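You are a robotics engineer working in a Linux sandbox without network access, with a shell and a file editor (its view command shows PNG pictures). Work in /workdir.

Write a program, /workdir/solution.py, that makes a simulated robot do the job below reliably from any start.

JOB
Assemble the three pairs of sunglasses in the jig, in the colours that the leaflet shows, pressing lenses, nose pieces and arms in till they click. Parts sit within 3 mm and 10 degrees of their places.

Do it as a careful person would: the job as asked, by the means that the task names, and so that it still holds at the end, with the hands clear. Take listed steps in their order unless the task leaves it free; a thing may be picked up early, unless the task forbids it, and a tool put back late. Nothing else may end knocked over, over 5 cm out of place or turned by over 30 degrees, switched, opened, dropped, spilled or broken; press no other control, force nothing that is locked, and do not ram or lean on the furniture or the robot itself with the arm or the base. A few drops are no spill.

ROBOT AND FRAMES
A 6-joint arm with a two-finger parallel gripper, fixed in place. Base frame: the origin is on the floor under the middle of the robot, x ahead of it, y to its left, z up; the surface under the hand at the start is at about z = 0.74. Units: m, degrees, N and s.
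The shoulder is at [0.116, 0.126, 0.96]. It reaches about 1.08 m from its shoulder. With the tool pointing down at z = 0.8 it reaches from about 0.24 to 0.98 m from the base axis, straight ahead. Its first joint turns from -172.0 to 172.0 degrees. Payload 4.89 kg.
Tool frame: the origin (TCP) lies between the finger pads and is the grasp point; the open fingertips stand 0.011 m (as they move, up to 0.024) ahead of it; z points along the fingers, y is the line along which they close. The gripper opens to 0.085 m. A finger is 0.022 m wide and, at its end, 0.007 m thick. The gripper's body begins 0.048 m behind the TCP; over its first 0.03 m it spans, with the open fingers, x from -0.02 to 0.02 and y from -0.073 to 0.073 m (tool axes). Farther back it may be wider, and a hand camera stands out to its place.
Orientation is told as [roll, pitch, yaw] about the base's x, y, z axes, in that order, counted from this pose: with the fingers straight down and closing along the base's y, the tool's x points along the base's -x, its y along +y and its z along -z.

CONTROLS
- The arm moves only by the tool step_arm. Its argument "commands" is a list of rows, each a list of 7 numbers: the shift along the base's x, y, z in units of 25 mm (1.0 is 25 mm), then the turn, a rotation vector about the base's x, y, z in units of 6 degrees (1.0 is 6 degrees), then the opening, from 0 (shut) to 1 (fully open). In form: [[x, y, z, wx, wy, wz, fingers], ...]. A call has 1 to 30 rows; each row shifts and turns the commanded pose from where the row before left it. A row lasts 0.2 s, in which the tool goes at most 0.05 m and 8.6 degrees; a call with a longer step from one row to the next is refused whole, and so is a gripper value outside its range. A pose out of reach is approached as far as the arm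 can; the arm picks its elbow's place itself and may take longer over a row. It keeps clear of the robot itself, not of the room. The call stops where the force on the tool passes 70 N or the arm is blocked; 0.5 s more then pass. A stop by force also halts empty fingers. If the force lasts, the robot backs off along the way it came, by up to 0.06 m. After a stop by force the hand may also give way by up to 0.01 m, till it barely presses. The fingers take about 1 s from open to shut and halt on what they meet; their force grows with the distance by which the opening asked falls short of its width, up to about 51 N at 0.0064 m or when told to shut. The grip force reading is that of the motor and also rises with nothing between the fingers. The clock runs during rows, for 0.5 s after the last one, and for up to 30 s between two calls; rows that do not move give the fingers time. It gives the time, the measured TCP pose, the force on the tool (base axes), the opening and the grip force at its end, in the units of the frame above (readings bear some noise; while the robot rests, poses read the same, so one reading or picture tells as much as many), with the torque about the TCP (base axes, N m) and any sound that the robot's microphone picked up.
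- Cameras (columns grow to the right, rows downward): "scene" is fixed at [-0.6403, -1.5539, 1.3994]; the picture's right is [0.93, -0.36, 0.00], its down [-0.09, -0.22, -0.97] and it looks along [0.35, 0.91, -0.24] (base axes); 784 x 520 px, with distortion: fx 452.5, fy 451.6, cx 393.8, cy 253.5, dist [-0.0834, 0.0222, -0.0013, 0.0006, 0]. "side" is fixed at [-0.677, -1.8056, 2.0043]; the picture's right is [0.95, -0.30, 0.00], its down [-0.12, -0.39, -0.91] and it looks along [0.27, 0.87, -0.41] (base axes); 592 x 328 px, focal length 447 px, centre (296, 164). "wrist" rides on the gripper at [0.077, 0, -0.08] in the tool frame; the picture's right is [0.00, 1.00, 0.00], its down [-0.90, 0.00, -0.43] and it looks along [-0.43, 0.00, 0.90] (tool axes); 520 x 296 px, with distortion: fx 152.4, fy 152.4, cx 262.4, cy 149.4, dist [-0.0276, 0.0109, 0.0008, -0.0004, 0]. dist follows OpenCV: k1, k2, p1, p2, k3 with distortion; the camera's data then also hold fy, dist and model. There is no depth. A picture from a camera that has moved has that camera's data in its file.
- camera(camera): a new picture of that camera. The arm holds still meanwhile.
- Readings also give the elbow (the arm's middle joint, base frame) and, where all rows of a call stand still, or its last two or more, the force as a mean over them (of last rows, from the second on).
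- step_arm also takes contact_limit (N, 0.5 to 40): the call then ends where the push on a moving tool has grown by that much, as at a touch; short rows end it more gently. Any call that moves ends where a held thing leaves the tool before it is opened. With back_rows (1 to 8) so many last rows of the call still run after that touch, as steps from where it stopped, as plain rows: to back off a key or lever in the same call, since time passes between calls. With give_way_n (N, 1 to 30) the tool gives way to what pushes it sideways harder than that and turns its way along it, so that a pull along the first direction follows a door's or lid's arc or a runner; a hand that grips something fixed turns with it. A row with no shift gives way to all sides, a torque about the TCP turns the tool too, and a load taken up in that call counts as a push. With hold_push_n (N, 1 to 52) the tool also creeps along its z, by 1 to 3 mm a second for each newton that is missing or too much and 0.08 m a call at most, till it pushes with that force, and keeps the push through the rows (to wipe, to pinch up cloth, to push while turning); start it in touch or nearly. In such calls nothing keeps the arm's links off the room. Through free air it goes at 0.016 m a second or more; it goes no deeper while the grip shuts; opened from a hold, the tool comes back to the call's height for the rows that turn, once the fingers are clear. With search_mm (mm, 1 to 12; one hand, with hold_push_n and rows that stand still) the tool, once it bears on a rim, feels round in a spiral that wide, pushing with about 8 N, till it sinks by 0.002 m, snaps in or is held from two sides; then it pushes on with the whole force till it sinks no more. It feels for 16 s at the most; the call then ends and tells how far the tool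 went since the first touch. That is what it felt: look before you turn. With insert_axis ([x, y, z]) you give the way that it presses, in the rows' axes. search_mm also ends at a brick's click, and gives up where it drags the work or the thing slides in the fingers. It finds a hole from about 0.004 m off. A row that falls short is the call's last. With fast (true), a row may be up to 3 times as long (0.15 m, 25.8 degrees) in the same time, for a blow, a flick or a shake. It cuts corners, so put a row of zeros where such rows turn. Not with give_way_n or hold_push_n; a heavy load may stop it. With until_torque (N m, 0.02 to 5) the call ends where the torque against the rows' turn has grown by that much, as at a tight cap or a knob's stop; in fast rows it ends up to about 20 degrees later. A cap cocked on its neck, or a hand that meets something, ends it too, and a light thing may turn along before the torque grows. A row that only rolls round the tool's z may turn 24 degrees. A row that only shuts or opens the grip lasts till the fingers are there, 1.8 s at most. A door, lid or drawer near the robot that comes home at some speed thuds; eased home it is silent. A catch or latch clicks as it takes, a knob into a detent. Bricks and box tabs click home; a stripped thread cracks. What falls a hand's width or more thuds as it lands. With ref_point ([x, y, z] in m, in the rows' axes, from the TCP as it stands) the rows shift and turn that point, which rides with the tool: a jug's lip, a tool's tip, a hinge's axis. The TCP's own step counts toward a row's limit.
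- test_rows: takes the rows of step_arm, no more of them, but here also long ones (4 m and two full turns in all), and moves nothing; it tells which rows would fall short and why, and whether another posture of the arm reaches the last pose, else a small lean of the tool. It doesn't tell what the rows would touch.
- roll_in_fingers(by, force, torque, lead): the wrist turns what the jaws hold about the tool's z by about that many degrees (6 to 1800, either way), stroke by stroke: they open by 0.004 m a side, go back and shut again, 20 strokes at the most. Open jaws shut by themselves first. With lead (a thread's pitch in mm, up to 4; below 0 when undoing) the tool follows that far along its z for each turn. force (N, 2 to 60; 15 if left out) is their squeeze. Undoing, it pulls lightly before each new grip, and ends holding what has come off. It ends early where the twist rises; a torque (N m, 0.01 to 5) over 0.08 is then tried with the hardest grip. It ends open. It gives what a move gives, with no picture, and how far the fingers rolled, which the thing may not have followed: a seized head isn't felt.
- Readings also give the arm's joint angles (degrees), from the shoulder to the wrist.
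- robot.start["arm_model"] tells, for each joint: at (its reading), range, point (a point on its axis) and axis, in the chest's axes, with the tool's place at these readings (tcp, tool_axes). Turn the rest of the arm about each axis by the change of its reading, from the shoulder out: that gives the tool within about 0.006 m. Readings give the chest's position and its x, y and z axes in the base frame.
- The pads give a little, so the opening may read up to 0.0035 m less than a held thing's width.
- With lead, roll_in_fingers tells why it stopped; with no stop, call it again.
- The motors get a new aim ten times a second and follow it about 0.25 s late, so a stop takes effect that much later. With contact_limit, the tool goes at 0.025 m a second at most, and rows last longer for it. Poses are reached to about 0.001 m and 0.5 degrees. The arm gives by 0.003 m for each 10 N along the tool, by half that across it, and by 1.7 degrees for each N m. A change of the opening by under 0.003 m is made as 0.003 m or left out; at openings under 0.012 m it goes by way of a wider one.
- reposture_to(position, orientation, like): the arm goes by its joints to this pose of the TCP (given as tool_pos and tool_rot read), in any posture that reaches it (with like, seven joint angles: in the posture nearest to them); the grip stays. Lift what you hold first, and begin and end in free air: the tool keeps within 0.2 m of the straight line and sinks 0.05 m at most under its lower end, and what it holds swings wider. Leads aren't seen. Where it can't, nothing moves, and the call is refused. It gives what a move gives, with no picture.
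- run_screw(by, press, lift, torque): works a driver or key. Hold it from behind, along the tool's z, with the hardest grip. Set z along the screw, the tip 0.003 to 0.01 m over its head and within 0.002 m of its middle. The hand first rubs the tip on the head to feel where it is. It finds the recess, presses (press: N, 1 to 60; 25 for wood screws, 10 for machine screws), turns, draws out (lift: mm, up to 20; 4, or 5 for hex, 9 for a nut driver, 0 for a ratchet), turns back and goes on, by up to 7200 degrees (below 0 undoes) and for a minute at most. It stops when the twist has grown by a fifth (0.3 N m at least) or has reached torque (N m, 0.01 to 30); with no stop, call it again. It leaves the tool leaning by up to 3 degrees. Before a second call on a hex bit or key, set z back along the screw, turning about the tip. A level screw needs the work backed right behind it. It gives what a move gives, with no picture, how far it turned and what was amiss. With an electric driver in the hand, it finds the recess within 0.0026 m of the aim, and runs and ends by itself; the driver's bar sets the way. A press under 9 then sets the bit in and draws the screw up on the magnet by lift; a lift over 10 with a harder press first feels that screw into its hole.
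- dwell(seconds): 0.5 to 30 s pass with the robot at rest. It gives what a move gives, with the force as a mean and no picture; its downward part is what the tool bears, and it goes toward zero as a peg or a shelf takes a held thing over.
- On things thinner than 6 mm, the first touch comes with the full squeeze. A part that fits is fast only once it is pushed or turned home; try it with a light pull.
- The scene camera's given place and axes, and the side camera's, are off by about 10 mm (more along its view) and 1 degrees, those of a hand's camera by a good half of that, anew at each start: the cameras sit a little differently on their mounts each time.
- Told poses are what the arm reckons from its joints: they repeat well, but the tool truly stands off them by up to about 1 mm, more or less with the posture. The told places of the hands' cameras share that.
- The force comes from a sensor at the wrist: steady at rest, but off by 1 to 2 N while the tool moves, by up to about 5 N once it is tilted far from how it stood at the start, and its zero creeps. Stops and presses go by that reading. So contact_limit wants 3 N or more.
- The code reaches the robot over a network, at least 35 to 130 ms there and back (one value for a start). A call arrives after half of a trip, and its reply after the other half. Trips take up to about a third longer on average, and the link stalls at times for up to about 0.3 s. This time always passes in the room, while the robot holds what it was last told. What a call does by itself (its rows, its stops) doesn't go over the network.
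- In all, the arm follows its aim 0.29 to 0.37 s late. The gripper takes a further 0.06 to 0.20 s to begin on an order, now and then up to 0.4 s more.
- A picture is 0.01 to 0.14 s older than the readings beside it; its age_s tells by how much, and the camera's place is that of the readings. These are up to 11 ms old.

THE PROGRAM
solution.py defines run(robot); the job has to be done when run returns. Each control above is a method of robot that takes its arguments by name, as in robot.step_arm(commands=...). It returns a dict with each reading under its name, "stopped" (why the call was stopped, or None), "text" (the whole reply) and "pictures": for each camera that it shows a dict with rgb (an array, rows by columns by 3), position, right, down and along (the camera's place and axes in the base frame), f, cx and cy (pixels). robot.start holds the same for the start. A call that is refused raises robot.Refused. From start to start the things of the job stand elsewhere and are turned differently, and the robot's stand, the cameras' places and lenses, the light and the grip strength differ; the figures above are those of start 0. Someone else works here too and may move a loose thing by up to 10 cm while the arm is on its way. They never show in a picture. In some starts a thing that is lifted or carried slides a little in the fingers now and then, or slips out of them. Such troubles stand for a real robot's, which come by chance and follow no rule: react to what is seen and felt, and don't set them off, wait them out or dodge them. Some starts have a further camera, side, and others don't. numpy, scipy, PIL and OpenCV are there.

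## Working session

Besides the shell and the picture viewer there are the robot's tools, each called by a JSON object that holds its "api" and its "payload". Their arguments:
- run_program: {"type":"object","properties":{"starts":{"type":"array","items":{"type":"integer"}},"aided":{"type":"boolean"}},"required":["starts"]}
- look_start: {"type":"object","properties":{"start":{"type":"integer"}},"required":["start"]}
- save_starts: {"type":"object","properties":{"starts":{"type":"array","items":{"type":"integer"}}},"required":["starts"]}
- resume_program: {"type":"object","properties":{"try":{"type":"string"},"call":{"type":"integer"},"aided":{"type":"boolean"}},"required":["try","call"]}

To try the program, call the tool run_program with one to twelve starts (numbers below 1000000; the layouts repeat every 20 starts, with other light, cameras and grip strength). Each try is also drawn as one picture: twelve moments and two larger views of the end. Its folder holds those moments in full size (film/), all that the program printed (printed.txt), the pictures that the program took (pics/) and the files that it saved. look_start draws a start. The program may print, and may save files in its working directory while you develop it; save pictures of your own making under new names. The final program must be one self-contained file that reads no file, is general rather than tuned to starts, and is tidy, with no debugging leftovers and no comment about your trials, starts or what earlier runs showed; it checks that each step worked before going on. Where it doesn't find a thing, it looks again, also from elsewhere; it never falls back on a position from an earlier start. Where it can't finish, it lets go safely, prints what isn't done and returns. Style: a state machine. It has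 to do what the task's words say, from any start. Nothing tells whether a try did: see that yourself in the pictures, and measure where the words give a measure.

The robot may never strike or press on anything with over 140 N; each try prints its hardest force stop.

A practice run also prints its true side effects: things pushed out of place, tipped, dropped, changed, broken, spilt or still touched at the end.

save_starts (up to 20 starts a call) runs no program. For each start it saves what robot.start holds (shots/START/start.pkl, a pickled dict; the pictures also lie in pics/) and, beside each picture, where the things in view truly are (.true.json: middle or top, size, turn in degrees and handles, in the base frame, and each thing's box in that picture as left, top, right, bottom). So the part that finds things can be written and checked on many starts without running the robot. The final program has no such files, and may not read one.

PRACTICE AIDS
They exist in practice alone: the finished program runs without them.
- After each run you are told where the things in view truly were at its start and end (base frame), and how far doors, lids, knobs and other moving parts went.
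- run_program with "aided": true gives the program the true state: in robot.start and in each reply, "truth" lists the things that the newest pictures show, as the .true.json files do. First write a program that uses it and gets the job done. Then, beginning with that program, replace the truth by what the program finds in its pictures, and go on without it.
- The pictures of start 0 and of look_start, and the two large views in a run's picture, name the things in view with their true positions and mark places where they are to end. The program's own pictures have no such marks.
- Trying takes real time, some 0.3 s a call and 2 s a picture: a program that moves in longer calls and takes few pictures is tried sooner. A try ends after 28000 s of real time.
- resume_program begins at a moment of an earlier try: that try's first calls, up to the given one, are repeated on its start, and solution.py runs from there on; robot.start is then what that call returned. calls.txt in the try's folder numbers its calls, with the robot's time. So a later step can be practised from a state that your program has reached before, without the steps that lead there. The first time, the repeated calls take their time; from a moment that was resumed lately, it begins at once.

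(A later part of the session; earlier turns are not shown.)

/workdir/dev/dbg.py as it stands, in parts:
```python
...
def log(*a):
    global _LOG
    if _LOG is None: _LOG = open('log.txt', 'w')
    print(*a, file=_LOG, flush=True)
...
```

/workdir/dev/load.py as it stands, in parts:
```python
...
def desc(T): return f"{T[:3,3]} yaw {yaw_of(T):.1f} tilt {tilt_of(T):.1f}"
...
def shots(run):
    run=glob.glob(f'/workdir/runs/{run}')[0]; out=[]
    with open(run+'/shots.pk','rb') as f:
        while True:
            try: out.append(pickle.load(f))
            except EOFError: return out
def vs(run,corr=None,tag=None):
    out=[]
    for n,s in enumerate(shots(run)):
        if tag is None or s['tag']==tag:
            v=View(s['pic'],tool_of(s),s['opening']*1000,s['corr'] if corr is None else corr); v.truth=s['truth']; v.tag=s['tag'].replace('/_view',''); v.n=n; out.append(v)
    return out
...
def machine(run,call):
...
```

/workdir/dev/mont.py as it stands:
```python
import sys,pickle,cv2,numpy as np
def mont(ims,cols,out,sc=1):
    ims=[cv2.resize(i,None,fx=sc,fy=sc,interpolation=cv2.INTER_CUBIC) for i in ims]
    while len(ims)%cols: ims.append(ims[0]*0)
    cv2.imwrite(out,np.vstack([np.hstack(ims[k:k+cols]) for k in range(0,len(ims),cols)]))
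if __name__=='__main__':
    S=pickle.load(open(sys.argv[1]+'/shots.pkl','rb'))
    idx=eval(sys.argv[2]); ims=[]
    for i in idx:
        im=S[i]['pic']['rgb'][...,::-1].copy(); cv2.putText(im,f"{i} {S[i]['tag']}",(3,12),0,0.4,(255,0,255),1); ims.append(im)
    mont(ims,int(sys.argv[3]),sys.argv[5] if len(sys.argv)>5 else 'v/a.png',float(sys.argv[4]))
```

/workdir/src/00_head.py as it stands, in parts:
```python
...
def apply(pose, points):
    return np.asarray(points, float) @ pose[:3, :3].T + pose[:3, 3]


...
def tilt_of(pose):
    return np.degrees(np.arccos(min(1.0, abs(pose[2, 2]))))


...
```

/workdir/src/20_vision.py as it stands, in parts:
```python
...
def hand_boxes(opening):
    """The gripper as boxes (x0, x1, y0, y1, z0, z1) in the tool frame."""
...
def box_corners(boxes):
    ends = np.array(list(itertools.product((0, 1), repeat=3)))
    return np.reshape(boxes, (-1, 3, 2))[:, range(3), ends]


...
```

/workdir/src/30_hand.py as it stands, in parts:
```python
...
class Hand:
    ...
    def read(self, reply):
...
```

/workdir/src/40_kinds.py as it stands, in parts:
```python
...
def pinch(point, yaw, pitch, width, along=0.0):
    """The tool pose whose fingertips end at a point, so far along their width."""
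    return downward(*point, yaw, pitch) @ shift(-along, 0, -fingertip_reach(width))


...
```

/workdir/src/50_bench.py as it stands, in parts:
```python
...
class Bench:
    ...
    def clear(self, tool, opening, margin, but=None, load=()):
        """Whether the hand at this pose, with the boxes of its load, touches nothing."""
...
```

```bash
cd /workdir; cat dev/dbg.py dev/load.py dev/drop.py dev/x4.py dev/looks.py dev/why.py dev/brief.py dev/mk.sh; ls runs; df -h /workdir | tail -1
```

```text
# ======== development hooks
import pickle as _pk, time as _time
np.set_printoptions(precision=1, suppress=True, linewidth=170)
_LOG = None
_SHOTS = []
def log(*a):
    global _LOG
    if _LOG is None: _LOG = open('log.txt', 'w')
    print(*a, file=_LOG, flush=True)
def desc(T): return f"{T[:3,3]} y{yaw_of(T):.1f} t{tilt_of(T):.1f}"
def _view(self, tag=''):
    import sys
    r = self.robot.camera(camera="wrist"); pic = r["pictures"]["wrist"]
    tag = tag or '/'.join(sys._getframe(k).f_code.co_name for k in (3, 2, 1))
    self.truth = r.get('truth')
    with open('shots.pk', 'ab') as f:
        _pk.dump(dict(tag=tag, pic=pic, p=self.pose[:3, 3] / 1000, R=self.pose[:3, :3], opening=self.opening / 1000, truth=self.truth, corr=self.correction), f)
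    _SHOTS.append(tag)
    v = View(pic, self.pose, self.opening, self.correction); v.n = len(_SHOTS) - 1
    return v
Hand.view = _view
import sys as _sys
_A = [None]
def _tr(pose, name):
    T = [t for t in (getattr(_A[0].hand, 'truth', None) or []) if name in t['name']]
    if not T: return ''
    c = apply(pose, {'nose': [0, -7, 4.5], 'frame': [0, 0, 6.5], 'arm': [8.4, 68.3, 0]}.get(name, [0, 0, 0]))
    t = min(T, key=lambda t: np.linalg.norm(np.array(t['centre']) * 1000 - c))
    return f"| true-est {np.array(t['centre']) * 1000 - c} y{t['yaw']} t{t['tilt']}"
_NAMES = {id(FRAME): 'frame', id(LENS): 'lens', id(NOSE): 'nose', id(ARM): 'arm', id(LOCATORS): 'loc'}
_fit = fit
def fit(solid, guess, views, *a, **k):
    s = _fit(solid, guess, views, *a, **k); who = _sys._getframe(1).f_code.co_name
    if who in ('pick', 'sight_held', 'align', 'press', 'check', '<genexpr>', 'review', 'sight_frame'):
        n = _NAMES.get(id(solid), 'arm'); U = inverse(UPRIGHT) if n == 'arm' else np.eye(4)
        log(f"   fit {who} {n} #{views[-1].n} q{s.quality:.2f} {desc(s.pose @ U)} d{(s.pose - guess)[:3, 3]} r{turn_between(guess, s.pose)}", _tr(s.pose, n))
    return s
def _wrap(cls, name, after):
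    f = getattr(cls, name)
    def g(self, *a, **k):
        r = f(self, *a, **k); after(self, r, *a); return r
    setattr(cls, name, g)
def _miss():
    A = _A[0]
    if not A.task or A.seat is None: return ''
    goal = A.frame_pose() @ A.seat
    return f"miss {((A.hand.pose @ (A.held if A.held is not None else shift(z=23.9))) - goal)[:3, 3]}"
_wrap(Hand, 'feel', lambda h, r, *a: log('   feel', r, desc(h.pose), h.force, _miss()))
_wrap(Hand, 'push', lambda h, r, *a: log('   push', a, r, desc(h.pose), 'peak', h.peak, _miss(), setattr(h, 'peak', np.zeros(3)) or ''))
_wrap(Hand, 'grip', lambda h, r, *a: h.squeeze > 3 and log(f'   grip {h.asked:.1f} -> {h.opening:.1f} {h.squeeze}N', desc(h.pose), h.force))
def _read(h, r, reply):
    h.t = reply['t']; h.calls = getattr(h, 'calls', -1) + 1
    if h.force[2] > getattr(h, 'peak', -np.ones(3) * 99)[2]: h.peak = h.force
    for l in reply['text'].split('\n'):
        if l.startswith('heard') or (l.startswith('stopped') and "row's line" not in l): log('   !!', l[:90], desc(h.pose), h.force, h.opening)
_wrap(Hand, 'read', _read)
_wrap(Bench, 'look_for', lambda b, r, kind, spot, span, *a: log(f'   look #{len(_SHOTS) - 1}', kind.name, spot, span, *[f"\n      {p.colour()} {p.shade * 10} q{p.quality:.2f} {desc(p.pose)} {_tr(p.pose, kind.name.split()[0])}" for p in r]))
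class _Count:
    def __init__(self, robot): self.r, self.n = robot, 0
    def __getattr__(self, k):
        a = getattr(self.r, k)
        if k not in ('step_arm', 'camera', 'test_rows', 'dwell'): return a
        def g(**kw):
            self.n += 1; return a(**kw)
        return g
RESUME, MAXFAIL, MAXT = None, 14, 3500
def _dump(A, state):
    b, h = A.bench, A.hand
    ix = lambda l, x: None if x is None or x not in l else l.index(x)
    d = dict(call=A.robot.n, state=state.__name__,
             bench={k: v for k, v in vars(b).items() if k not in ('hand', 'parts')},
             hand={k: getattr(h, k) for k in ('aim', 'asked', 'mount', 'correction', 'clicked')},
             parts=[dict(vars(p), kind=KINDS.index(p.kind)) for p in b.parts], tasks=[dict(vars(t), kind=KINDS.index(t.kind), fitted=None) for t in A.tasks],
             frames={k: ix(b.parts, p) for k, p in A.frames.items()}, part=ix(b.parts, A.part), task=ix(A.tasks, A.task), grip=A.grip and vars(A.grip),
             own={k: v for k, v in vars(A).items() if v is None or isinstance(v, (np.ndarray, int, float, bool, np.generic))})
    with open('states.pk', 'ab') as f: _pk.dump(d, f)
def _restore(A, run, call):
    with open(f'/workdir/runs/{run}/states.pk', 'rb') as f:
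        d = _pk.load(f)
        while d['call'] != call: d = _pk.load(f)
    vars(A).update(d['own']); vars(A.bench).update(d['bench']); vars(A.hand).update(d['hand'])
    P = A.bench.parts = [_part(p) for p in d['parts']]
    A.tasks = [Task(**dict(t, kind=KINDS[t['kind']], fitted=_fitted(t, P, A.bench))) for t in d['tasks']]
    A.frames = {k: P[i] for k, i in d['frames'].items()}
    A.part = None if d['part'] is None else P[d['part']]; A.task = None if d['task'] is None else A.tasks[d['task']]
    A.grip = d['grip'] and Grip(**d['grip']); A.robot.n = call
    return getattr(A, d['state'])
def _begin(self):
    _A[0] = self
    self.robot = self.hand.robot = _Count(self.robot)
    return _restore(self, *RESUME) if RESUME else self.survey
def _run(self, state=None, until=None):
    state = state or _begin(self)
    while state:
        if self.hand.t > MAXT: break
        if until and state.__name__ in until: return state
        t0 = _time.process_time(); log(f"[{self.hand.t:.0f}s c{self.robot.n}] {state.__name__} {self.task or ''}"); _dump(self, state)
        try:
            was = state; state = state()
            if was == self.plan and state == self.pick: g = self.grip; log('   grip', desc(g.tool), g.width, g.opening, round(g.cost, 1), g.direct, g.grounded, 'take', desc(self.part.pose @ g.tool))
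            if was == self.review: g = self.frame_pose() @ self.seat; log('   lies', f'#{len(_SHOTS) - 1}', (self.part.pose - g)[:2, 3], round(wrapped(yaw_of(self.part.pose) - yaw_of(g)), 1), _tr(self.part.pose, self.part.kind.name.split()[0]))
            if was == self.take_stock: log('   edge', self.bench.left_edge - self.bench.jig[1, 3], desc(self.bench.leaflet), desc(self.bench.board), desc(self.bench.jig))
        except (Setback, self.robot.Refused) as trouble:
            print(f"{self.hand.t:.0f}s {state.__name__} {self.task or 'getting ready'}: {str(trouble)[:70]}"); log('   SETBACK', trouble)
            self.failed, state = state, self.finish if state == self.recover else self.recover
            _A.append(1)
            if len(_A) > MAXFAIL: break
        if _time.process_time() - t0 > 8: log('   cpu', round(_time.process_time() - t0))
    _pk.dump(dict(jig=self.bench.jig, leaflet=self.bench.leaflet, board=self.bench.board, rack=self.bench.rack, corr=self.hand.correction, grey=self.bench.grey), open('bench.pk', 'wb'))
    self.hand.view('end')
Assembly.run = _run
def _part(p):
    p = dict(p, kind=KINDS[p['kind']])
    if 'colour' in p: p['shade'] = np.array(p['kind'].palette.get(p.pop('colour'), (1, 1, 1)))
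    p.pop('sure', 0)
    return Part(**p)
def _fitted(t, P, b):
    return min((p for p in P if p.kind is KINDS[t['kind']]), key=lambda p: apart(p.pose, b.jig @ NESTS[t['nest']] @ t['seat'])) if t['done'] else None
import glob,pickle,sys,time
import numpy as np
np.set_printoptions(precision=2,suppress=True,linewidth=170)
for _f in sorted(glob.glob('/workdir/src/*.py')): exec(compile(open(_f).read(),_f,'exec'))
from mont import mont
def tool_of(s):
    T=np.eye(4);T[:3,:3]=s['R'];T[:3,3]=s['p']*1000;return T
def views_of(run,corr=np.eye(4),tag=None):
    return [View(s['pic'],tool_of(s),s['opening']*1000,corr) for s in pickle.load(open(f'/workdir/runs/{run}/shots.pkl','rb')) if tag is None or s['tag']==tag]
def desc(T): return f"{T[:3,3]} yaw {yaw_of(T):.1f} tilt {tilt_of(T):.1f}"
def overlay(view,items,size=300,half=None):
    uv=[view.project(apply(p,s.edges_from(apply(inverse(p),view.pose[:3,3]))[0])) for s,p in items]
    a=np.vstack(uv); c=(a.min(0)+a.max(0))/2; half=half or np.ptp(a,axis=0).max()/2+8; k=size/2/half
    rgb=view.rgb*(0.6+0.4*view.free[...,None])+(1-view.free[...,None])*np.array([0,0,40])
    im=cv2.warpAffine(rgb[...,::-1].clip(0,255).astype(np.uint8),np.array([[k,0,size/2-k*c[0]],[0,k,size/2-k*c[1]]]),(size,size),flags=cv2.INTER_CUBIC)
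    for u,col in zip(uv,itertools.cycle([(255,0,255),(0,255,255),(255,255,0)])):
        for q in np.round((u-c)*k+size/2).astype(int):
            if 0<=q[0]<size and 0<=q[1]<size: im[q[1],q[0]]=col
    return im
def shots(run):
    run=glob.glob(f'/workdir/runs/{run}')[0]; out=[]
    with open(run+'/shots.pk','rb') as f:
        while True:
            try: out.append(pickle.load(f))
            except EOFError: return out
def vs(run,corr=None,tag=None):
    out=[]
    for n,s in enumerate(shots(run)):
        if tag is None or s['tag']==tag:
            v=View(s['pic'],tool_of(s),s['opening']*1000,s['corr'] if corr is None else corr); v.truth=s['truth']; v.tag=s['tag'].replace('/_view',''); v.n=n; out.append(v)
    return out
def bgr(v,txt=None):
    im=v.rgb[...,::-1].clip(0,255).astype(np.uint8).copy(); cv2.putText(im,txt or f"{v.n} {v.tag}",(3,12),0,0.4,(255,0,255),1); return im
def R(s): return f'01[123]_start{s}'
def things(V):
    T={}
    for v in V:
        for t in v.truth or []: T[t['name'],tuple(t['centre'])]=dict(t,c=np.array(t['centre'])*1000)
    return list(T.values())
def states(run):
    out=[]
    with open(glob.glob(f'/workdir/runs/{run}')[0]+'/states.pk','rb') as f:
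        while True:
            try: out.append(pickle.load(f))
            except EOFError: return out
class FakeRobot:
    class Refused(Exception): pass
    def __init__(s,n): s.start=pickle.load(open(f'/workdir/shots/{n%20}/start.pkl','rb'))
    def test_rows(s,**k): return dict(text='')
def machine(run,call):
    d=[d for d in states(run) if d['call']==call][-1]
    A=Assembly(FakeRobot(int(run.split('start')[1])))
    vars(A).update(d['own']); vars(A.bench).update(d['bench']); vars(A.hand).update(d['hand'])
    P = A.bench.parts = [_part(p) for p in d['parts']]
    A.tasks = [Task(**dict(t, kind=KINDS[t['kind']], fitted=_fitted(t, P, A.bench))) for t in d['tasks']]
    A.frames = {k: P[i] for k, i in d['frames'].items()}
    A.part = None if d['part'] is None else P[d['part']]; A.task = None if d['task'] is None else A.tasks[d['task']]
    A.grip = d['grip'] and Grip(**d['grip']); return A
def _part(p):
    p = dict(p, kind=KINDS[p['kind']])
    if 'colour' in p: p['shade'] = np.array(p['kind'].palette.get(p.pop('colour'), (1, 1, 1)))
    p.pop('sure', 0)
    return Part(**p)
def _fitted(t, P, b):
    return min((p for p in P if p.kind is KINDS[t['kind']]), key=lambda p: apart(p.pose, b.jig @ NESTS[t['nest']] @ t['seat'])) if t['done'] else None
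# drops a carried part at a random moment, once for each task
_rng = np.random.default_rng(SEED); _dropped = set(); _rows = Hand.rows_along
def _rows2(self, poses):
    rows, A = _rows(self, poses), _A[0]
    names = [_sys._getframe(k).f_code.co_name for k in range(1, 6)]
    if ('carry' in names and A.task not in _dropped and A.task.kind.name in DROP and A.grip.direct
            and apart(poses[0], poses[-1]) > 60 and _rng.random() < (0.75 if A.task.kind is ARMS else 1)):
        _dropped.add(A.task); k = max(0, int(_rng.integers(len(rows))) - 1); log('   DROP', k, len(rows), desc(poses[k]))
        A.lose = k + 3
        for r in rows[k:]: r[6] = (self.opening + 9) / 85
        self.cut = poses[min(k + 3, len(poses) - 1)]
        return rows[:k + 3]
    return rows
Hand.rows_along = _rows2
_glide = Hand.glide
def _glide2(self, goal, stride=40.0):
    self.cut = None; _glide(self, goal, stride)
    if self.cut is not None:
        self.aim = self.cut; self.asked = self.opening; raise Setback('DROPPED')
Hand.glide = _glide2
RESUME, MAXFAIL, SEED, DROP = ('021_start0', 1135), 24, 1, ('arm', 'nose piece')
_b = _begin
def _begin(A):
    s = _b(A)
    for t in A.tasks: t.tries = t.put_off = 0
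    return s
# replays the looks of a run: yields (bench, kind, spot, span, views)
from load import *
import re
def looks(run):
    run=glob.glob(f'/workdir/runs/{run}')[0].split('/')[-1]
    S=shots(run); call=0; last=-1; A=None; Ac=None
    for l in open(f'/workdir/runs/{run}/log.txt'):
        m=re.match(r'\[\d+s c(\d+)\]',l)
        if m: call=int(m[1])
        m=re.match(r'   look #(\d+) ([a-z ]+) \[(.*?)\] (\d+)',l)
        if m:
            n=int(m[1]); kind=[k for k in KINDS if k.name==m[2]][0]; i=n
            while i-1>last and S[i-1]['tag']==S[n]['tag']: i-=1
            last=n
            if Ac!=call: A=machine(run,call); Ac=call
            V=[]
            for k in range(i,n+1):
                s=S[k]; v=View(s['pic'],tool_of(s),s['opening']*1000,s['corr']); v.truth=s['truth']; v.n=k; V.append(v)
            if A.bench.board is None: vars(A.bench).update({k:v for k,v in pickle.load(open(f'/workdir/runs/{run}/bench.pk','rb')).items() if k in('board','rack','leaflet')})
            yield A.bench,kind,np.array(m[3].split(),float),int(m[4]),V
CEN={'nose piece':[0,-7,4.5],'frame':[0,0,6.5],'arm':[8.4,68.3,0],'lens':[0,0,0]}
def truth_of(kind,pose,V):
    T=[t for t in things(V) if kind.name in t['name']]; c=apply(pose,CEN[kind.name])
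    return min([(np.linalg.norm(t['c']-c),t['name'],t['tilt']) for t in T],default=(999,'',0))
from load import *
A=machine(sys.argv[1],int(sys.argv[2])); b,h=A.bench,A.hand
print(A.task,desc(A.part.pose))
C=Bench.clear; import collections; why=collections.Counter(); n=[0]
names={id(v):k for k,v in globals().items() if isinstance(v,Solid)}
def clear(self,tool,opening,margin,but=None,load=()):
    r=C(self,tool,opening,margin,but,load)
    if not r:
        O=self.obstacles; obs=O(but); bad=[]
        self.obstacles=lambda but:[]
        if not C(self,tool,opening,margin,but,load): bad=['table']
        else:
          for o in obs:
            self.obstacles=lambda but:[o]
            if not C(self,tool,opening,margin,but,load): bad.append(names[id(o[0])]+str(o[1][:2,3].round()))
        del self.obstacles
        why[(margin,*bad)]+=1
    return r
Bench.clear=clear
R_=Hand.reaches
def reaches(s,g):
    r=R_(s,g)
    if not r: why['roll',round(s.wrist_roll(g))]+=1
    return r
Hand.reaches=reaches
t=time.time(); print(A.plan().__name__, time.time()-t, A.grip and (desc(A.part.pose@A.grip.tool),A.grip.cost)); print(*why.most_common(12),sep='\n')
# brief.py run [from_call] : the log without routine lines
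import sys,glob,re
for run in sorted(glob.glob(f'/workdir/runs/{sys.argv[1]}')):
    lo=int(sys.argv[2]) if len(sys.argv)>2 else 0; hi=int(sys.argv[3]) if len(sys.argv)>3 else 1e9
    print('==',run.split('/')[-1]); line=''; task=None; c=0
    for l in open(run+'/log.txt'):
        m=re.match(r'\[(\d+)s c(\d+)\] (\w+) (.*)',l)
        if m:
            c=int(m[2])
            if not lo<=c<=hi: continue
            if m[3]=='choose':
                if line and not re.search(r': locate plan pick gauge align set_in (review press )?check $',line): print(line)
                line=''; continue
            if not line: line=f'{m[1]}s c{c} {m[4]}: '.replace(' of pair','')
            line+=m[3]+' '
        elif lo<=c<=hi and 'SETBACK' in l: line+='<'+l.strip()[8:60]+'> '
    print(line)
#!/bin/bash
# mk.sh [extra files]: builds solution.py from src plus extras
cd /workdir
python - "$@" <<'P'
import glob,sys
parts=[open(f).read().strip('\n') for f in sorted(glob.glob('src/*.py'))+sys.argv[1:]]
open('solution.py','w').write('\n\n\n'.join(parts)+'\n')
P
python -c "import solution" && wc -l solution.py
002_start7
003_start0
004_start0
004_start18
004_start7
005_start0
006_start0
007_start0
008_start0
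009_start0
010_start0
011_start15
012_start0
012_start1
012_start2
012_start3
012_start4
012_start5
012_start6
012_start7
012_start8
012_start9
013_start10
013_start11
013_start12
013_start13
013_start14
013_start16
013_start17
013_start18
013_start19
014_start9
015_start2
015_start9
016_start9
017_start9
018_start9
019_start9
020_start9
021_start0
021_start1
021_start2
021_start9
022_start2
023_start9
024_start9
025_start9
026_start9
027_start0
028_start0
029_start1
029_start3
029_start4
029_start5
029_start6
029_start7
/dev/vda        252G  2.0G   80G   3% /
```

```bash
cd /workdir; python - <<'P'
import re
s=open('dev/dbg.py').read()
s=s.replace("with open('shots.pk', 'ab') as f:","with open(f'shots{len(_SHOTS) // 50:02d}.pk', 'ab') as f:")
open('dev/dbg.py','w').write(s)
s=open('dev/load.py').read()
a=s.index("def shots(run):"); b=s.index("def vs(")
s=s[:a]+'''def shots(run):
    run=glob.glob(f'/workdir/runs/{run}')[0]; out=[]
    for name in sorted(glob.glob(run+'/shots*.pk')):
        with open(name,'rb') as f:
            while True:
                try: out.append(pickle.load(f))
                except EOFError: break
    return out
'''+s[b:]
open('dev/load.py','w').write(s)
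P
cat dev/ed.py; ls -la runs/029_start6 runs/029_start4; grep -h -A1 "look #.* lens" runs/029_start*/log.txt | grep -E "^      " | awk '{print $1,$2,$3,$4,$5}' | head -0; grep -hE "^      (blue|brown|green)" runs/029_start*/log.txt | sed -E 's/\[ *([0-9.]+) +([0-9.]+) +([0-9.]+) *\]/\1 \2 \3/' | awk '{print $1,$2,$3,$4,$5}' | sort | awk 'NR%4==0' | column -c 200
```

```text
def sub(f,a,b,n=1):
    f=_f(f); s=open(f).read(); assert a in s,(f,a); open(f,'w').write(s.replace(a,b) if n==0 else s.replace(a,b,n))
def between(f,a,b,new):
    f=_f(f); s=open(f).read(); i=s.index(a); j=s.index(b,i+1) if b else len(s); open(f,'w').write(s[:i]+new+s[j:])
def _f(f):
    import glob
    return glob.glob(f'/workdir/src/{f:02d}_*.py')[0] if isinstance(f,int) else f
runs/029_start4:
total 3080
drwxr-xr-x  2 agent agent    4096 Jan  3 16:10 .
drwxr-xr-x 58 agent agent    4096 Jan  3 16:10 ..
-rw-r--r--  1 agent agent    1021 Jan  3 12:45 bench.pk
-rw-r--r--  1 agent agent   33669 Jan  1  1970 calls.txt
-rw-r--r--  1 agent agent 1363887 Jan  1  1970 film.png
-rw-r--r--  1 agent agent   51735 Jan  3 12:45 log.txt
-rw-r--r--  1 agent agent     138 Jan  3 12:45 printed.txt
-rw-r--r--  1 agent agent   89061 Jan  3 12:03 solution.py
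-rw-r--r--  1 agent agent 1593235 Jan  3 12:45 states.pk

runs/029_start6:
total 3180
drwxr-xr-x  2 agent agent    4096 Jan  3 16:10 .
drwxr-xr-x 58 agent agent    4096 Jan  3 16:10 ..
-rw-r--r--  1 agent agent    1021 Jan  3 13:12 bench.pk
-rw-r--r--  1 agent agent   51219 Jan  1  1970 calls.txt
-rw-r--r--  1 agent agent 1289396 Jan  1  1970 film.png
-rw-r--r--  1 agent agent   50380 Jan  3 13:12 log.txt
-rw-r--r--  1 agent agent    1061 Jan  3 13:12 printed.txt
-rw-r--r--  1 agent agent   89061 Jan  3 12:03 solution.py
-rw-r--r--  1 agent agent 1752694 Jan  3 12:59 states.pkbash: column: command not found
```

```bash
cd /workdir; cat dev/seg.sh; dev/seg.sh 029_start6 511 700 | cut -c1-200 | head -90
```

```text
#!/bin/bash
# seg.sh run from to
awk -v a=$2 -v b=$3 '/^\[[0-9]+s c/{split($2,x,/[c\]]/); c=x[2]+0} c>=a&&c<=b' /workdir/runs/$1/log.txt | sed 's/  */ /g; s/\[ /[/g; s/ \]/]/g' | cut -c1-190
[756s c511] choose green lens of pair 3
[756s c511] locate green lens of pair 3
 look #135 lens [684.3 -323.2 763.1] 24 
 green [1.5 3.4 1.8] q0.84 [684.3 -322.5 763.1] y88.9 t0.0 | true-est [-0.3 -0.5 -0.1] y-91.0 t0
[770s c520] plan green lens of pair 3
 grip [0. -0. 18.6] y180.0 t0.0 38.0 45.0 0.0 True False take [684.3 -322.5 781.7] y-91.1 t0.0
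[770s c520] pick green lens of pair 3
 fit pick lens #136 q0.87 [683.9 -322.6 763.1] y89.0 t0.0 d[-0.4 -0.1 0.] r[0. 0. 0.1] | true-est [0.1 -0.4 -0.1] y-91.0 t0
 feel False [683.1 -322.5 782.3] y-91.0 t0.3 [0.7 -0.2 0.7] miss [-7.1 -236.8 5.]
 grip 34.0 -> 38.0 17.2N [683.1 -322.4 782.4] y-91.0 t0.3 [0.9 0.1 0.6]
[785s c527] gauge green lens of pair 3
[785s c527] align green lens of pair 3
 fit sight_held lens #137 q0.68 [689.3 -86.3 767.7] y89.9 t0.3 d[-0. -0.4 0.] r[0. -0. 0.] | true-est [-0.3 1.3 0.3] y-90.0 t0
 fit sight_held lens #137 q0.70 [689.3 -86.3 767.7] y90.4 t0.1 d[-0. -0.5 -0.] r[0.2 0. 0.5] | true-est [-0.3 1.3 0.3] y-90.0 t0
 fit align frame #137 q0.80 [690. -120. 749.8] y-90.0 t0.0 d[-0.1 -0.2 0.] r[0. 0. 0.] | true-est [1. 0. 0.7] y-90.0 t0
[788s c530] set_in green lens of pair 3
 feel True [689.1 -85.7 777.8] y-90.1 t0.6 [0.4 0.3 1.8] miss [-0.9 -0.3 5.1]
 feel True [689.9 -85.3 777.9] y-90.1 t0.6 [0.6 -0.7 0.6] miss [-0.1 0.1 5.2]
[797s c537] review green lens of pair 3
 lies #138 [0.8 -9.] 11.0 | true-est [0.2 0.1 0.7] y-77.0 t6
[798s c539] nudge green lens of pair 3
 grip 0.0 -> 0.0 36.7N [689.6 -86. 803.2] y-90.1 t0.3 [0.1 0.5 0.7]
 feel True [688.4 -112. 783.2] y-92.0 t9.9 [1.5 0.3 1.5] miss [-1.5 -21.8 5.6]
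[810s c545] review green lens of pair 3
 SETBACK it doesn't lie in its seat
[811s c547] recover green lens of pair 3
[814s c549] choose green lens of pair 3
[814s c549] locate green lens of pair 3
 look #142 lens [703.1 -111.1 755.3] 24
 SETBACK it is no longer where it was
[825s c558] recover green lens of pair 3
[828s c560] choose green lens of pair 3
[828s c560] search green lens of pair 3
 look #144 lens [703.1 -111.1 755.3] 130 
 green [3.4 3.3 3.5] q0.58 [690.9 -156.7 754.9] y103.3 t4.5 | true-est [-84.9 3.7 -0.9] y-88.0 t0 
 green [3.2 3.2 3.4] q0.57 [691.4 -89.6 755.] y99.5 t5.2 | true-est [46.6 6.6 -6.] y165.0 t19
 look #147 lens [690.9 -156.7 754.9] 24
 look #150 lens [691.4 -89.6 755.] 24
 look #151 lens [625.1 -79.5 739.8] 130
 look #152 lens [795.1 -79.7 739.8] 130 
 green [2.8 3.8 4.3] q0.53 [836.4 -117. 741.1] y136.3 t0.0 | true-est [-98.4 34. 7.9] y165.0 t19
 look #155 lens [836.4 -117. 741.1] 24
 look #156 lens [624.9 -259.5 739.8] 130 
 green [3.5 3.2 2.5] q0.63 [685.2 -370.8 761.2] y-153.0 t34.0 | true-est [-78.2 -28.2 1.8] y-100.0 t36 
 green [3.9 3.7 3.4] q0.56 [685.4 -306.4 760.4] y-112.5 t34.0 | true-est [-78.4 -92.6 2.6] y-100.0 t36
 look #159 lens [685.2 -370.8 761.2] 24
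 look #162 lens [685.4 -306.4 760.4] 24
 look #163 lens [794.9 -259.7 739.8] 130 
 green [2.1 2.8 2.] q0.54 [928.4 -274.3 741.1] y31.3 t0.0 | true-est [-190.4 191.3 7.9] y165.0 t19
 look #166 lens [928.4 -274.3 741.1] 24
 look #167 lens [625.3 100.5 739.8] 130 
 green [3.3 3.7 3.2] q0.53 [704.9 -10.5 746.2] y179.1 t15.2 | true-est [33.1 -72.5 2.8] y165.0 t19
 look #170 lens [704.9 -10.5 746.2] 24
 look #171 lens [795.3 100.3 739.8] 130
 look #172 lens [455.1 -79.3 739.8] 130
 look #174 lens [599.2 -355.4 761.8] 130
 look #176 lens [599.2 -355.4 761.8] 130
 look #178 lens [599.2 -355.4 761.8] 130
 look #179 lens [454.9 -259.3 739.8] 130
 look #180 lens [915.3 100.2 739.8] 130
 look #181 lens [455.3 100.7 739.8] 130
 look #182 lens [624.6 -439.5 739.8] 130 
 green [4. 3.9 3.7] q0.58 [684.3 -403.3 763.7] y-95.7 t34.0 | true-est [-77.3 4.3 -0.7] y-100.0 t36 
 green [4.1 4. 4.] q0.55 [684.8 -342.8 762.9] y-86.2 t34.0 | true-est [-77.8 -56.2 0.1] y-100.0 t36
 look #185 lens [684.3 -403.3 763.7] 24
 look #188 lens [684.8 -342.8 762.9] 24
 look #189 lens [794.6 -439.7 739.8] 130
 look #190 lens [914.6 -439.8 739.8] 130
 look #191 lens [625.5 280.5 739.8] 130
 look #192 lens [795.5 280.3 739.8] 130
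 look #193 lens [454.6 -439.3 739.8] 130 
 brown [8. 5.4 3.8] q0.69 [509.1 -501.7 781.1] y2.1 t0.0 | true-est [97.9 102.7 -18.1] y-100.0 t36
 look #196 lens [509.1 -501.7 781.1] 24
 look #197 lens [915.5 280.2 739.8] 130
 look #198 lens [455.5 280.7 739.8] 130
 look #199 lens [624.4 -619.5 739.8] 130 
 brown [7.1 4.4 3.] q0.55 [641.1 -504. 781.1] y1.3 t0.0 | true-est [-34.1 105. -18.1] y-100.0 t36
 look #202 lens [641.1 -504. 781.1] 24
 look #203 lens [794.4 -619.7 739.8] 130
 look #204 lens [914.4 -619.8 739.8] 130
 look #205 lens [454.4 -619.3 739.8] 130 
 brown [5.8 4.4 2.9] q0.58 [492.7 -509.7 781.1] y67.3 t0.0 | true-est [114.3 110.7 -18.1] y-100.0 t36
 look #208 lens [492.7 -509.7 781.1] 24
 look #209 lens [625.7 460.5 739.8] 130
 look #210 lens [795.7 460.3 739.8] 130
 look #211 lens [915.7 460.2 739.8] 130
 look #212 lens [455.7 460.7 739.8] 130
 look #214 lens [625.1 -79.5 739.8] 130 
 green [3.6 3.6 3.8] q0.58 [685. -89.8 755.8] y75.4 t10.0 | true-est [53. 6.8 -6.8] y165.0 t19
 look #217 lens [685. -89.8 755.8] 24
```

```bash
cd /workdir; for r in 1 3 4 5 6 7; do echo "== $r"; grep -E "^\[.*(set_in|nudge) .*lens|lies|fit sight_held lens|fit align frame" runs/029_start$r/log.txt | sed 's/  */ /g; s/\[ /[/g; s/ \]/]/g' | awk '/sight_held lens/{if(!h)h=$0; next} /align frame/{f=$0; next} /set_in.*lens/{split(h,a,"true-est");split(f,b,"true-est"); split(h,c," q"); printf "\n%s %s %s q%s held%s frame%s :",$2,$4,$8,substr(c[2],1,4),a[2],b[2]; h=""; next} /nudge/{printf " N"; next} /lies/{printf " %s %s %s",$3,$4,$5}'; echo; done | cut -c1-200
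```

```text
== 1

c676] green 3 q0.71 held [-0.7 1.1 0.3] y-90.0 t0 frame [-0.1 0.5 0.3] y-90.0 t0 : [-0.1 -0.5] -0.1
c726] green 3 q0.63 held [0.1 0.5 -0.3] y-90.0 t0 frame [-0.6 0.1 -0.4] y-90.0 t0 : [0.4 -1.2] 1.6
c767] blue 1 q0.78 held [0.1 0.6 0.4] y-90.0 t0 frame [0.1 0.3 0.3] y-90.0 t0 : [-0. -0.6] -4.4
c805] blue 1 q0.58 held [-0.2 1.1 0.4] y-90.0 t0 frame [0.1 -0.2 -0.4] y-90.0 t0 : [-0.2 -0.4] -2.5
c864] brown 2 q0.64 held [0.2 0.8 -0.4] y-90.0 t0 frame [-0.3 0.4 0.3] y-90.0 t0 : [0.5 0.1] 0.6
c922] brown 2 q0.74 held [0.1 1. -0.3] y-90.0 t0 frame [-0.1 -0.7 -0.4] y-90.0 t0 : [-0.5 0.1] -1.4
== 3

== 4

c404] brown 2 q0.79 held [0.4 0.5 0.7] y-90.0 t0 frame [0.5 -0.3 0.8] y-90.0 t0 : [-0.1 -0.2] -1.7
c453] blue 1 q0.82 held [0.3 0.3 1.1] y-89.0 t1 frame [0.5 0.4 0.8] y-90.0 t0 : [0. -1.9] -1.9
c491] green 3 q0.71 held [-0.1 0.2 0.8] y-90.0 t0 frame [-0.3 -0.1 0.8] y-90.0 t0 : [0.1 -1.] -0.7
c1112] brown 2 q0.84 held [-0.1 0.2 0.5] y-90.0 t0 frame [-0.3 -0.5 0.1] y-90.0 t0 : [0.3 -0.3] 1.9
c1160] blue 1 q0.90 held [0.6 0.5 0.6] y-90.0 t0 frame [-0.1 -0.5 0.1] y-90.0 t0 : [0.3 -0.1] -1.5
c1224] green 3 q0.67 held [-0.5 -0. 0.6] y-89.0 t1 frame [-0.1 -0.8 0.1] y-90.0 t0 : [-0.1 -0.6] -3.9
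== 5

c261] brown 2 q0.80 held [-0.1 1.3 0.6] y-90.0 t0 frame [-0.4 -0.1 0.3] y-90.0 t0 : [-0.1 -0.6] -4.3
c302] green 3 q0.82 held [-0.3 1.5 -0.3] y-89.0 t1 frame [0.4 0.4 0.3] y-90.0 t0 : [0.4 -0.1] 1.5
c344] green 3 q0.70 held [-0.4 2.1 0.4] y-89.0 t1 frame [0.3 0.3 -0.2] y-90.0 t0 : [-0.1 0.4] 2.5
c385] blue 1 q0.79 held [-0.1 0.4 0.4] y-89.0 t0 frame [-0.5 0.5 0.3] y-90.0 t0 : [-0.1 -0.8] -1.0
c426] blue 1 q0.78 held [0. 0.9 -0.4] y-89.0 t2 frame [-0.6 0.6 -0.4] y-90.0 t0 : [-0.2 0.1] -0.3
c483] brown 2 q0.75 held [-0.5 0.9 -0.] y-90.0 t1 frame [-0.3 -0.4 -0.3] y-90.0 t0 : [0.2 -0.7] -2.4
== 6

c350] blue 1 q0.83 held [0.3 -0. 0.2] y-89.0 t1 frame [0.6 0.3 0.7] y-90.0 t0 : [-0.2 -0.4] -1.6
c391] blue 1 q0.75 held [0.2 0. 0.2] y-90.0 t0 frame [0.6 -0.3 -0.] y-90.0 t0 : [-0.3 -0.7] -1.7
c431] brown 2 q0.67 held [0.1 -0.2 0.1] y-89.0 t0 frame [0.2 -0.3 0.7] y-90.0 t0 : [0.9 0.2] -1.1
c466] brown 2 q0.65 held [-0.1 0.1 0.7] y-90.0 t1 frame [0. -0.7 -0.] y-90.0 t0 : [0.4 -0.] 1.8
c530] green 3 q0.68 held [-0.3 1.3 0.3] y-90.0 t0 frame [1. 0. 0.7] y-90.0 t0 : [0.8 -9.] 11.0 N
c1219] green 3 q0.59 held [-0. 0.8 0.2] y-89.0 t0 frame [0.4 -0.4 -0.] y-90.0 t0 : [0.2 -0.1] 2.7
== 7

c374] blue 1 q0.61 held [0.7 0.2 0.8] y-90.0 t0 frame [0.4 0.3 0.9] y-90.0 t0 : [-0.2 -0.7] -3.9
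c413] blue 1 q0.84 held [0.8 0.3 0.6] y-89.0 t0 frame [0.5 -0.2 0.2] y-90.0 t0 : [0.2 -0.3] -0.4
c474] green 3 q0.59 held [0. -0.3 -0.1] y-89.0 t0 frame [0.7 0.1 0.9] y-90.0 t0 : [0.4 -0.4] 1.9
c514] green 3 q0.56 held [0.7 -0. 0.9] y-90.0 t0 frame [0.9 0.1 0.3] y-90.0 t0 : [0.5 -0.4] -1.3
c553] brown 2 q0.69 held [-0.1 0.8 1.3] y-89.0 t1 frame [0.1 -0.4 0.9] y-90.0 t0 : [0.2 -1.3] 0.4
c703] brown 2 q0.59 held [0.6 -0.1 0.4] y-89.0 t0 frame [0.2 -1. 0.3] y-90.0 t0 : [-0.1 -1.] -2.6 [-1.4 -0.2] 0.3
```

```bash
cd /workdir; grep -hE "^      (blue|brown|green)" runs/029_start*/log.txt | python -c "
import sys,re,numpy as np
rows=[]
for l in sys.stdin:
    m=re.match(r'\s+(\w+) \[(.*?)\] q(\S+) .*true-est \[(.*?)\]',l)
    if not m: continue
    s=np.array(m[2].split(),float)/10; e=np.linalg.norm(np.array(m[4].split(),float))
    c=np.log(s+.03); c-=c.mean()
    rows.append((m[1],e<5,float(m[3]),s,c))
T={'blue': (0.26, 0.53, 1.1), 'brown': (0.6, 0.36, 0.17), 'green': (0.27, 0.5, 0.28)}
np.set_printoptions(precision=2,suppress=True)
for n in T:
    r=np.log(np.array(T[n])+.03); r-=r.mean()
    for real in (True,False):
        R=[x for x in rows if x[0]==n and x[1]==real]
        if not R: continue
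        C=np.array([x[4] for x in R]); al=C@r/(r@r); off=np.linalg.norm(C-al[:,None]*r,axis=1); br=np.array([x[3].mean() for x in R])
        print(n,real,len(R),'along',np.percentile(al,[0,10,50,90,100]),'off',np.percentile(off,[0,50,90,100]),'bright',np.percentile(br,[0,10,50,90,100]),'q',np.percentile([x[2] for x in R],[0,10,50,90,100]))
"

```

```text
blue True 24 along [0.88 0.96 1.17 1.27 1.31] off [0.01 0.06 0.11 0.13] bright [0.4  0.43 0.47 0.64 0.66] q [0.84 0.86 0.9  0.94 0.96]
brown True 43 along [0.75 0.89 1.2  1.47 1.48] off [0.01 0.06 0.12 0.14] bright [0.24 0.26 0.29 0.37 0.38] q [0.69 0.78 0.87 0.95 0.98]
brown False 13 along [0.5  0.53 0.62 1.01 1.13] off [0.01 0.03 0.09 0.41] bright [0.29 0.32 0.41 0.57 0.57] q [0.52 0.53 0.57 0.7  0.71]
green True 45 along [0.64 0.73 1.   1.24 1.26] off [0.   0.04 0.08 0.12] bright [0.2  0.22 0.28 0.32 0.37] q [0.55 0.58 0.84 0.94 0.96]
green False 31 along [-0.08 -0.05  0.07  0.3   0.85] off [0.   0.05 0.22 0.28] bright [0.23 0.28 0.37 0.47 0.55] q [0.52 0.54 0.57 0.65 0.76]
```

```bash
cd /workdir; dev/seg.sh 029_start6 1041 1075 | head -40; python dev/why.py 029_start6 1050; ls -la runs/*/shots.pk | awk '{print $5, $9}' | tail -22
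```

```text
[1506s c1041] choose green lens of pair 3
[1506s c1041] locate green lens of pair 3
 look #302 lens [738. -82.8 748.] 24 
 green [2. 3.7 2.2] q0.63 [738.1 -82.9 748.] y167.0 t16.1 | true-est [-0.1 -0.1 1.] y165.0 t19
[1518s c1050] plan green lens of pair 3
[1518s c1050] put_off green lens of pair 3
[1518s c1050] choose green lens of pair 3
[1518s c1050] locate green lens of pair 3
 look #305 lens [738.1 -82.9 748.] 24 
 green [2.5 3.8 2.4] q0.58 [737.8 -82.9 748.] y162.6 t16.1 | true-est [0.2 -0.1 1.] y165.0 t19
[1534s c1059] plan green lens of pair 3
[1534s c1059] put_off green lens of pair 3
[1534s c1059] choose green lens of pair 3
[1534s c1059] locate green lens of pair 3
 look #308 lens [737.8 -82.9 748.] 24 
 green [2.8 4.6 2.9] q0.70 [737.7 -82.6 748.9] y165.6 t18.0 | true-est [0.3 -0.4 0.1] y165.0 t19
[1547s c1068] plan green lens of pair 3
[1547s c1068] put_off green lens of pair 3
[1547s c1068] choose green lens of pair 3
[1547s c1068] locate green lens of pair 3
 look #311 lens [737.7 -82.6 748.9] 24 
 green [2.2 3.9 2.4] q0.66 [737.8 -82.7 748.9] y166.9 t18.0 | true-est [0.2 -0.3 0.1] y165.0 t19
green lens of pair 3 [738.06 -82.92 748.  ] yaw 167.0 tilt 16.1
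put_off 7.068480730056763 ('[743.23 -83.04 765.86] yaw -13.0 tilt 16.1', 0.0)
((0.6, 'table'), 4140)
((0.6, 'PLATE[ 605. -119.]', 'STAND[ 859. -157.]'), 890)
((0.6, 'PLATE[ 605. -119.]'), 570)
13013326 runs/012_start4/shots.pk
13013424 runs/012_start5/shots.pk
13013367 runs/012_start6/shots.pk
13013574 runs/012_start7/shots.pk
13013299 runs/012_start8/shots.pk
13012742 runs/012_start9/shots.pk
13014010 runs/013_start10/shots.pk
13013172 runs/013_start11/shots.pk
13013805 runs/013_start12/shots.pk
13014114 runs/013_start13/shots.pk
13013681 runs/013_start14/shots.pk
13014014 runs/013_start16/shots.pk
13014021 runs/013_start17/shots.pk
13014010 runs/013_start18/shots.pk
13013720 runs/013_start19/shots.pk
19984871 runs/016_start9/shots.pk
2324140 runs/017_start9/shots.pk
13943632 runs/018_start9/shots.pk
20916100 runs/019_start9/shots.pk
15338129 runs/024_start9/shots.pk
2788895 runs/025_start9/shots.pk
15803008 runs/026_start9/shots.pk
```

```bash
cd /workdir; cat > dev/t.py <<'P'
from load import *
A=machine('029_start6',1050); b,h=A.bench,A.hand
P=A.part.pose; print(P, desc(b.jig))
for yaw,pitch,along in itertools.product((0,180),(10,20,-10,-20),(0,4,7,-4,-7)):
    T=P@pinch((0,0,-4),yaw,pitch,38,along)
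    if tilt_of(T)>15: continue
    c=apply(T,box_corners(hand_boxes(42.5)[:2]).reshape(-1,3))
    print(yaw,pitch,along,desc(T),c.min(0),b.clear(T,42.5,0.6,A.part))
P
python dev/t.py
```

```text
[[ -0.93  -0.22   0.28 738.06]
 [  0.23  -0.97  -0.01 -82.92]
 [  0.27   0.06   0.96 748.  ]
 [  0.     0.     0.     1.  ]] [ 605.03 -119.46  739.8 ] yaw -0.1 tilt 0.0
0 10 0 [739.47 -82.13 766.6 ] yaw 167.0 tilt 6.7 [ 719.98 -113.17  742.05] False
0 10 4 [735.6  -81.22 767.  ] yaw 167.0 tilt 6.7 [ 716.11 -112.25  742.45] False
0 10 7 [732.7  -80.53 767.31] yaw 167.0 tilt 6.7 [ 713.2  -111.57  742.75] False
0 10 -4 [743.35 -83.05 766.19] yaw 167.0 tilt 6.7 [ 723.85 -114.09  741.64] False
0 10 -7 [746.25 -83.74 765.89] yaw 167.0 tilt 6.7 [ 726.76 -114.77  741.34] False
0 20 0 [735.64 -81.25 766.65] yaw 167.0 tilt 5.4 [ 717.6  -113.04  742.36] False
0 20 4 [731.74 -80.37 766.36] yaw 167.0 tilt 5.4 [ 713.71 -112.16  742.07] False
0 20 7 [728.83 -79.71 766.14] yaw 167.0 tilt 5.4 [ 710.79 -111.5   741.85] False
0 20 -4 [739.53 -82.13 766.95] yaw 167.0 tilt 5.4 [ 721.49 -113.92  742.65] False
0 20 -7 [742.45 -82.78 767.17] yaw 167.0 tilt 5.4 [ 724.41 -114.58  742.87] False
180 -10 0 [739.47 -82.13 766.6 ] yaw -13.0 tilt 6.7 [ 719.98 -113.17  742.05] False
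180 -10 4 [743.35 -83.05 766.19] yaw -13.0 tilt 6.7 [ 723.85 -114.09  741.64] False
180 -10 7 [746.25 -83.74 765.89] yaw -13.0 tilt 6.7 [ 726.76 -114.77  741.34] False
180 -10 -4 [735.6  -81.22 767.  ] yaw -13.0 tilt 6.7 [ 716.11 -112.25  742.45] False
180 -10 -7 [732.7  -80.53 767.31] yaw -13.0 tilt 6.7 [ 713.2  -111.57  742.75] False
180 -20 0 [735.64 -81.25 766.65] yaw -13.0 tilt 5.4 [ 717.6  -113.04  742.36] False
180 -20 4 [739.53 -82.13 766.95] yaw -13.0 tilt 5.4 [ 721.49 -113.92  742.65] False
180 -20 7 [742.45 -82.78 767.17] yaw -13.0 tilt 5.4 [ 724.41 -114.58  742.87] False
180 -20 -4 [731.74 -80.37 766.36] yaw -13.0 tilt 5.4 [ 713.71 -112.16  742.07] False
180 -20 -7 [728.83 -79.71 766.14] yaw -13.0 tilt 5.4 [ 710.79 -111.5   741.85] False
```

```bash
cd /workdir; cat > dev/hues.py <<'P'
import sys,re,glob,numpy as np,collections
np.set_printoptions(precision=2,suppress=True)
T={'blue': (0.26, 0.53, 1.1), 'brown': (0.6, 0.36, 0.17), 'green': (0.27, 0.5, 0.28),"white": (1.05, 1.05, 0.95), "red": (0.7, 0.25, 0.23), "black": (0.24, 0.25, 0.22),'':(1,1,1)}
def hue(s): c=np.log(np.array(s)+.03); return c-c.mean()
D=collections.defaultdict(list)
for f in sorted(glob.glob(f'/workdir/runs/{sys.argv[1]}/log.txt')):
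  for l in open(f):
    m=re.match(r'   look #\d+ ([a-z ]+) \[.*\] (\d+)',l)
    if m: kind,span=m[1],m[2]
    m=re.match(r'\s{6}(\w*) \[(.*?)\] q(\S+) .* t(\S+) \| true-est \[(.*?)\]',l)
    if not m: continue
    s=np.array(m[2].split(),float)/10; e=np.linalg.norm(np.array(m[5].split(),float))
    r=hue(T[m[1]]); k=np.clip(hue(s)@r/(r@r+1e-9),.7,1.6)
    D[kind,m[1],bool(e<(22 if kind=='arm' else 6)),'steep' if float(m[4])>40 and kind[0]=='n' else ''].append((np.linalg.norm(hue(s)-k*r),s.mean(),float(m[3])))
for k in sorted(D):
    a=np.array(D[k]); print(*k,len(a),'off',np.percentile(a[:,0],[10,50,90,100]),'br',np.percentile(a[:,1],[0,10,50,90,100]),'q',np.percentile(a[:,2],[0,10,50,90,100]))
P
python dev/hues.py '02[789]*'
```

```text
arm black False  33 off [0.01 0.05 0.32 0.47] br [0.13 0.23 0.36 0.45 0.47] q [0.5  0.51 0.55 0.62 0.78]
arm black True  33 off [0.08 0.19 0.28 0.4 ] br [0.16 0.18 0.22 0.29 0.37] q [0.66 0.69 0.8  0.87 0.9 ]
arm red False  32 off [0.05 0.08 0.4  0.84] br [0.15 0.27 0.4  0.52 0.7 ] q [0.5  0.51 0.55 0.68 0.73]
arm red True  40 off [0.12 0.18 0.22 0.23] br [0.28 0.31 0.46 0.59 0.67] q [0.65 0.76 0.83 0.89 0.91]
arm white False  111 off [0.01 0.04 0.14 0.27] br [0.51 0.57 0.88 1.2  1.46] q [0.48 0.51 0.55 0.66 0.89]
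arm white True  34 off [0.08 0.13 0.23 0.32] br [0.7  0.72 0.84 1.1  1.39] q [0.53 0.63 0.76 0.84 0.89]
frame black True  18 off [0.02 0.04 0.07 0.08] br [0.09 0.1  0.12 0.17 0.45] q [0.68 0.81 0.89 0.91 0.96]
frame red True  22 off [0.07 0.11 0.14 0.17] br [0.18 0.21 0.28 0.4  0.47] q [0.78 0.8  0.86 0.91 0.95]
frame white False  1 off [0.01 0.01 0.01 0.01] br [0.84 0.84 0.84 0.84 0.84] q [0.65 0.65 0.65 0.65 0.65]
frame white True  18 off [0.02 0.03 0.04 0.05] br [0.7  0.7  0.78 1.02 1.24] q [0.78 0.81 0.84 0.95 0.97]
lens blue True  24 off [0.02 0.06 0.11 0.13] br [0.4  0.43 0.47 0.64 0.66] q [0.84 0.86 0.9  0.94 0.96]
lens brown False  13 off [0.05 0.09 0.16 0.41] br [0.29 0.32 0.41 0.57 0.57] q [0.52 0.53 0.57 0.7  0.71]
lens brown True  43 off [0.02 0.06 0.12 0.14] br [0.24 0.26 0.29 0.37 0.38] q [0.69 0.78 0.87 0.95 0.98]
lens green False  30 off [0.22 0.31 0.35 0.36] br [0.23 0.27 0.37 0.47 0.55] q [0.52 0.54 0.57 0.63 0.74]
lens green True  46 off [0.02 0.04 0.08 0.15] br [0.2  0.22 0.28 0.32 0.37] q [0.55 0.58 0.81 0.94 0.96]
nose piece  False  23 off [0.01 0.05 0.1  0.14] br [0.16 0.66 0.84 1.26 1.3 ] q [0.55 0.55 0.6  0.65 0.66]
nose piece  False steep 54 off [0.01 0.1  0.44 0.86] br [0.09 0.24 0.69 1.2  1.58] q [0.6  0.61 0.66 0.9  0.96]
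nose piece  True  66 off [0.01 0.03 0.07 0.09] br [0.22 0.39 0.52 1.02 1.34] q [0.62 0.77 0.85 0.91 0.96]
nose piece  True steep 1 off [0.01 0.01 0.01 0.01] br [1. 1. 1. 1. 1.] q [0.68 0.68 0.68 0.68 0.68]
```

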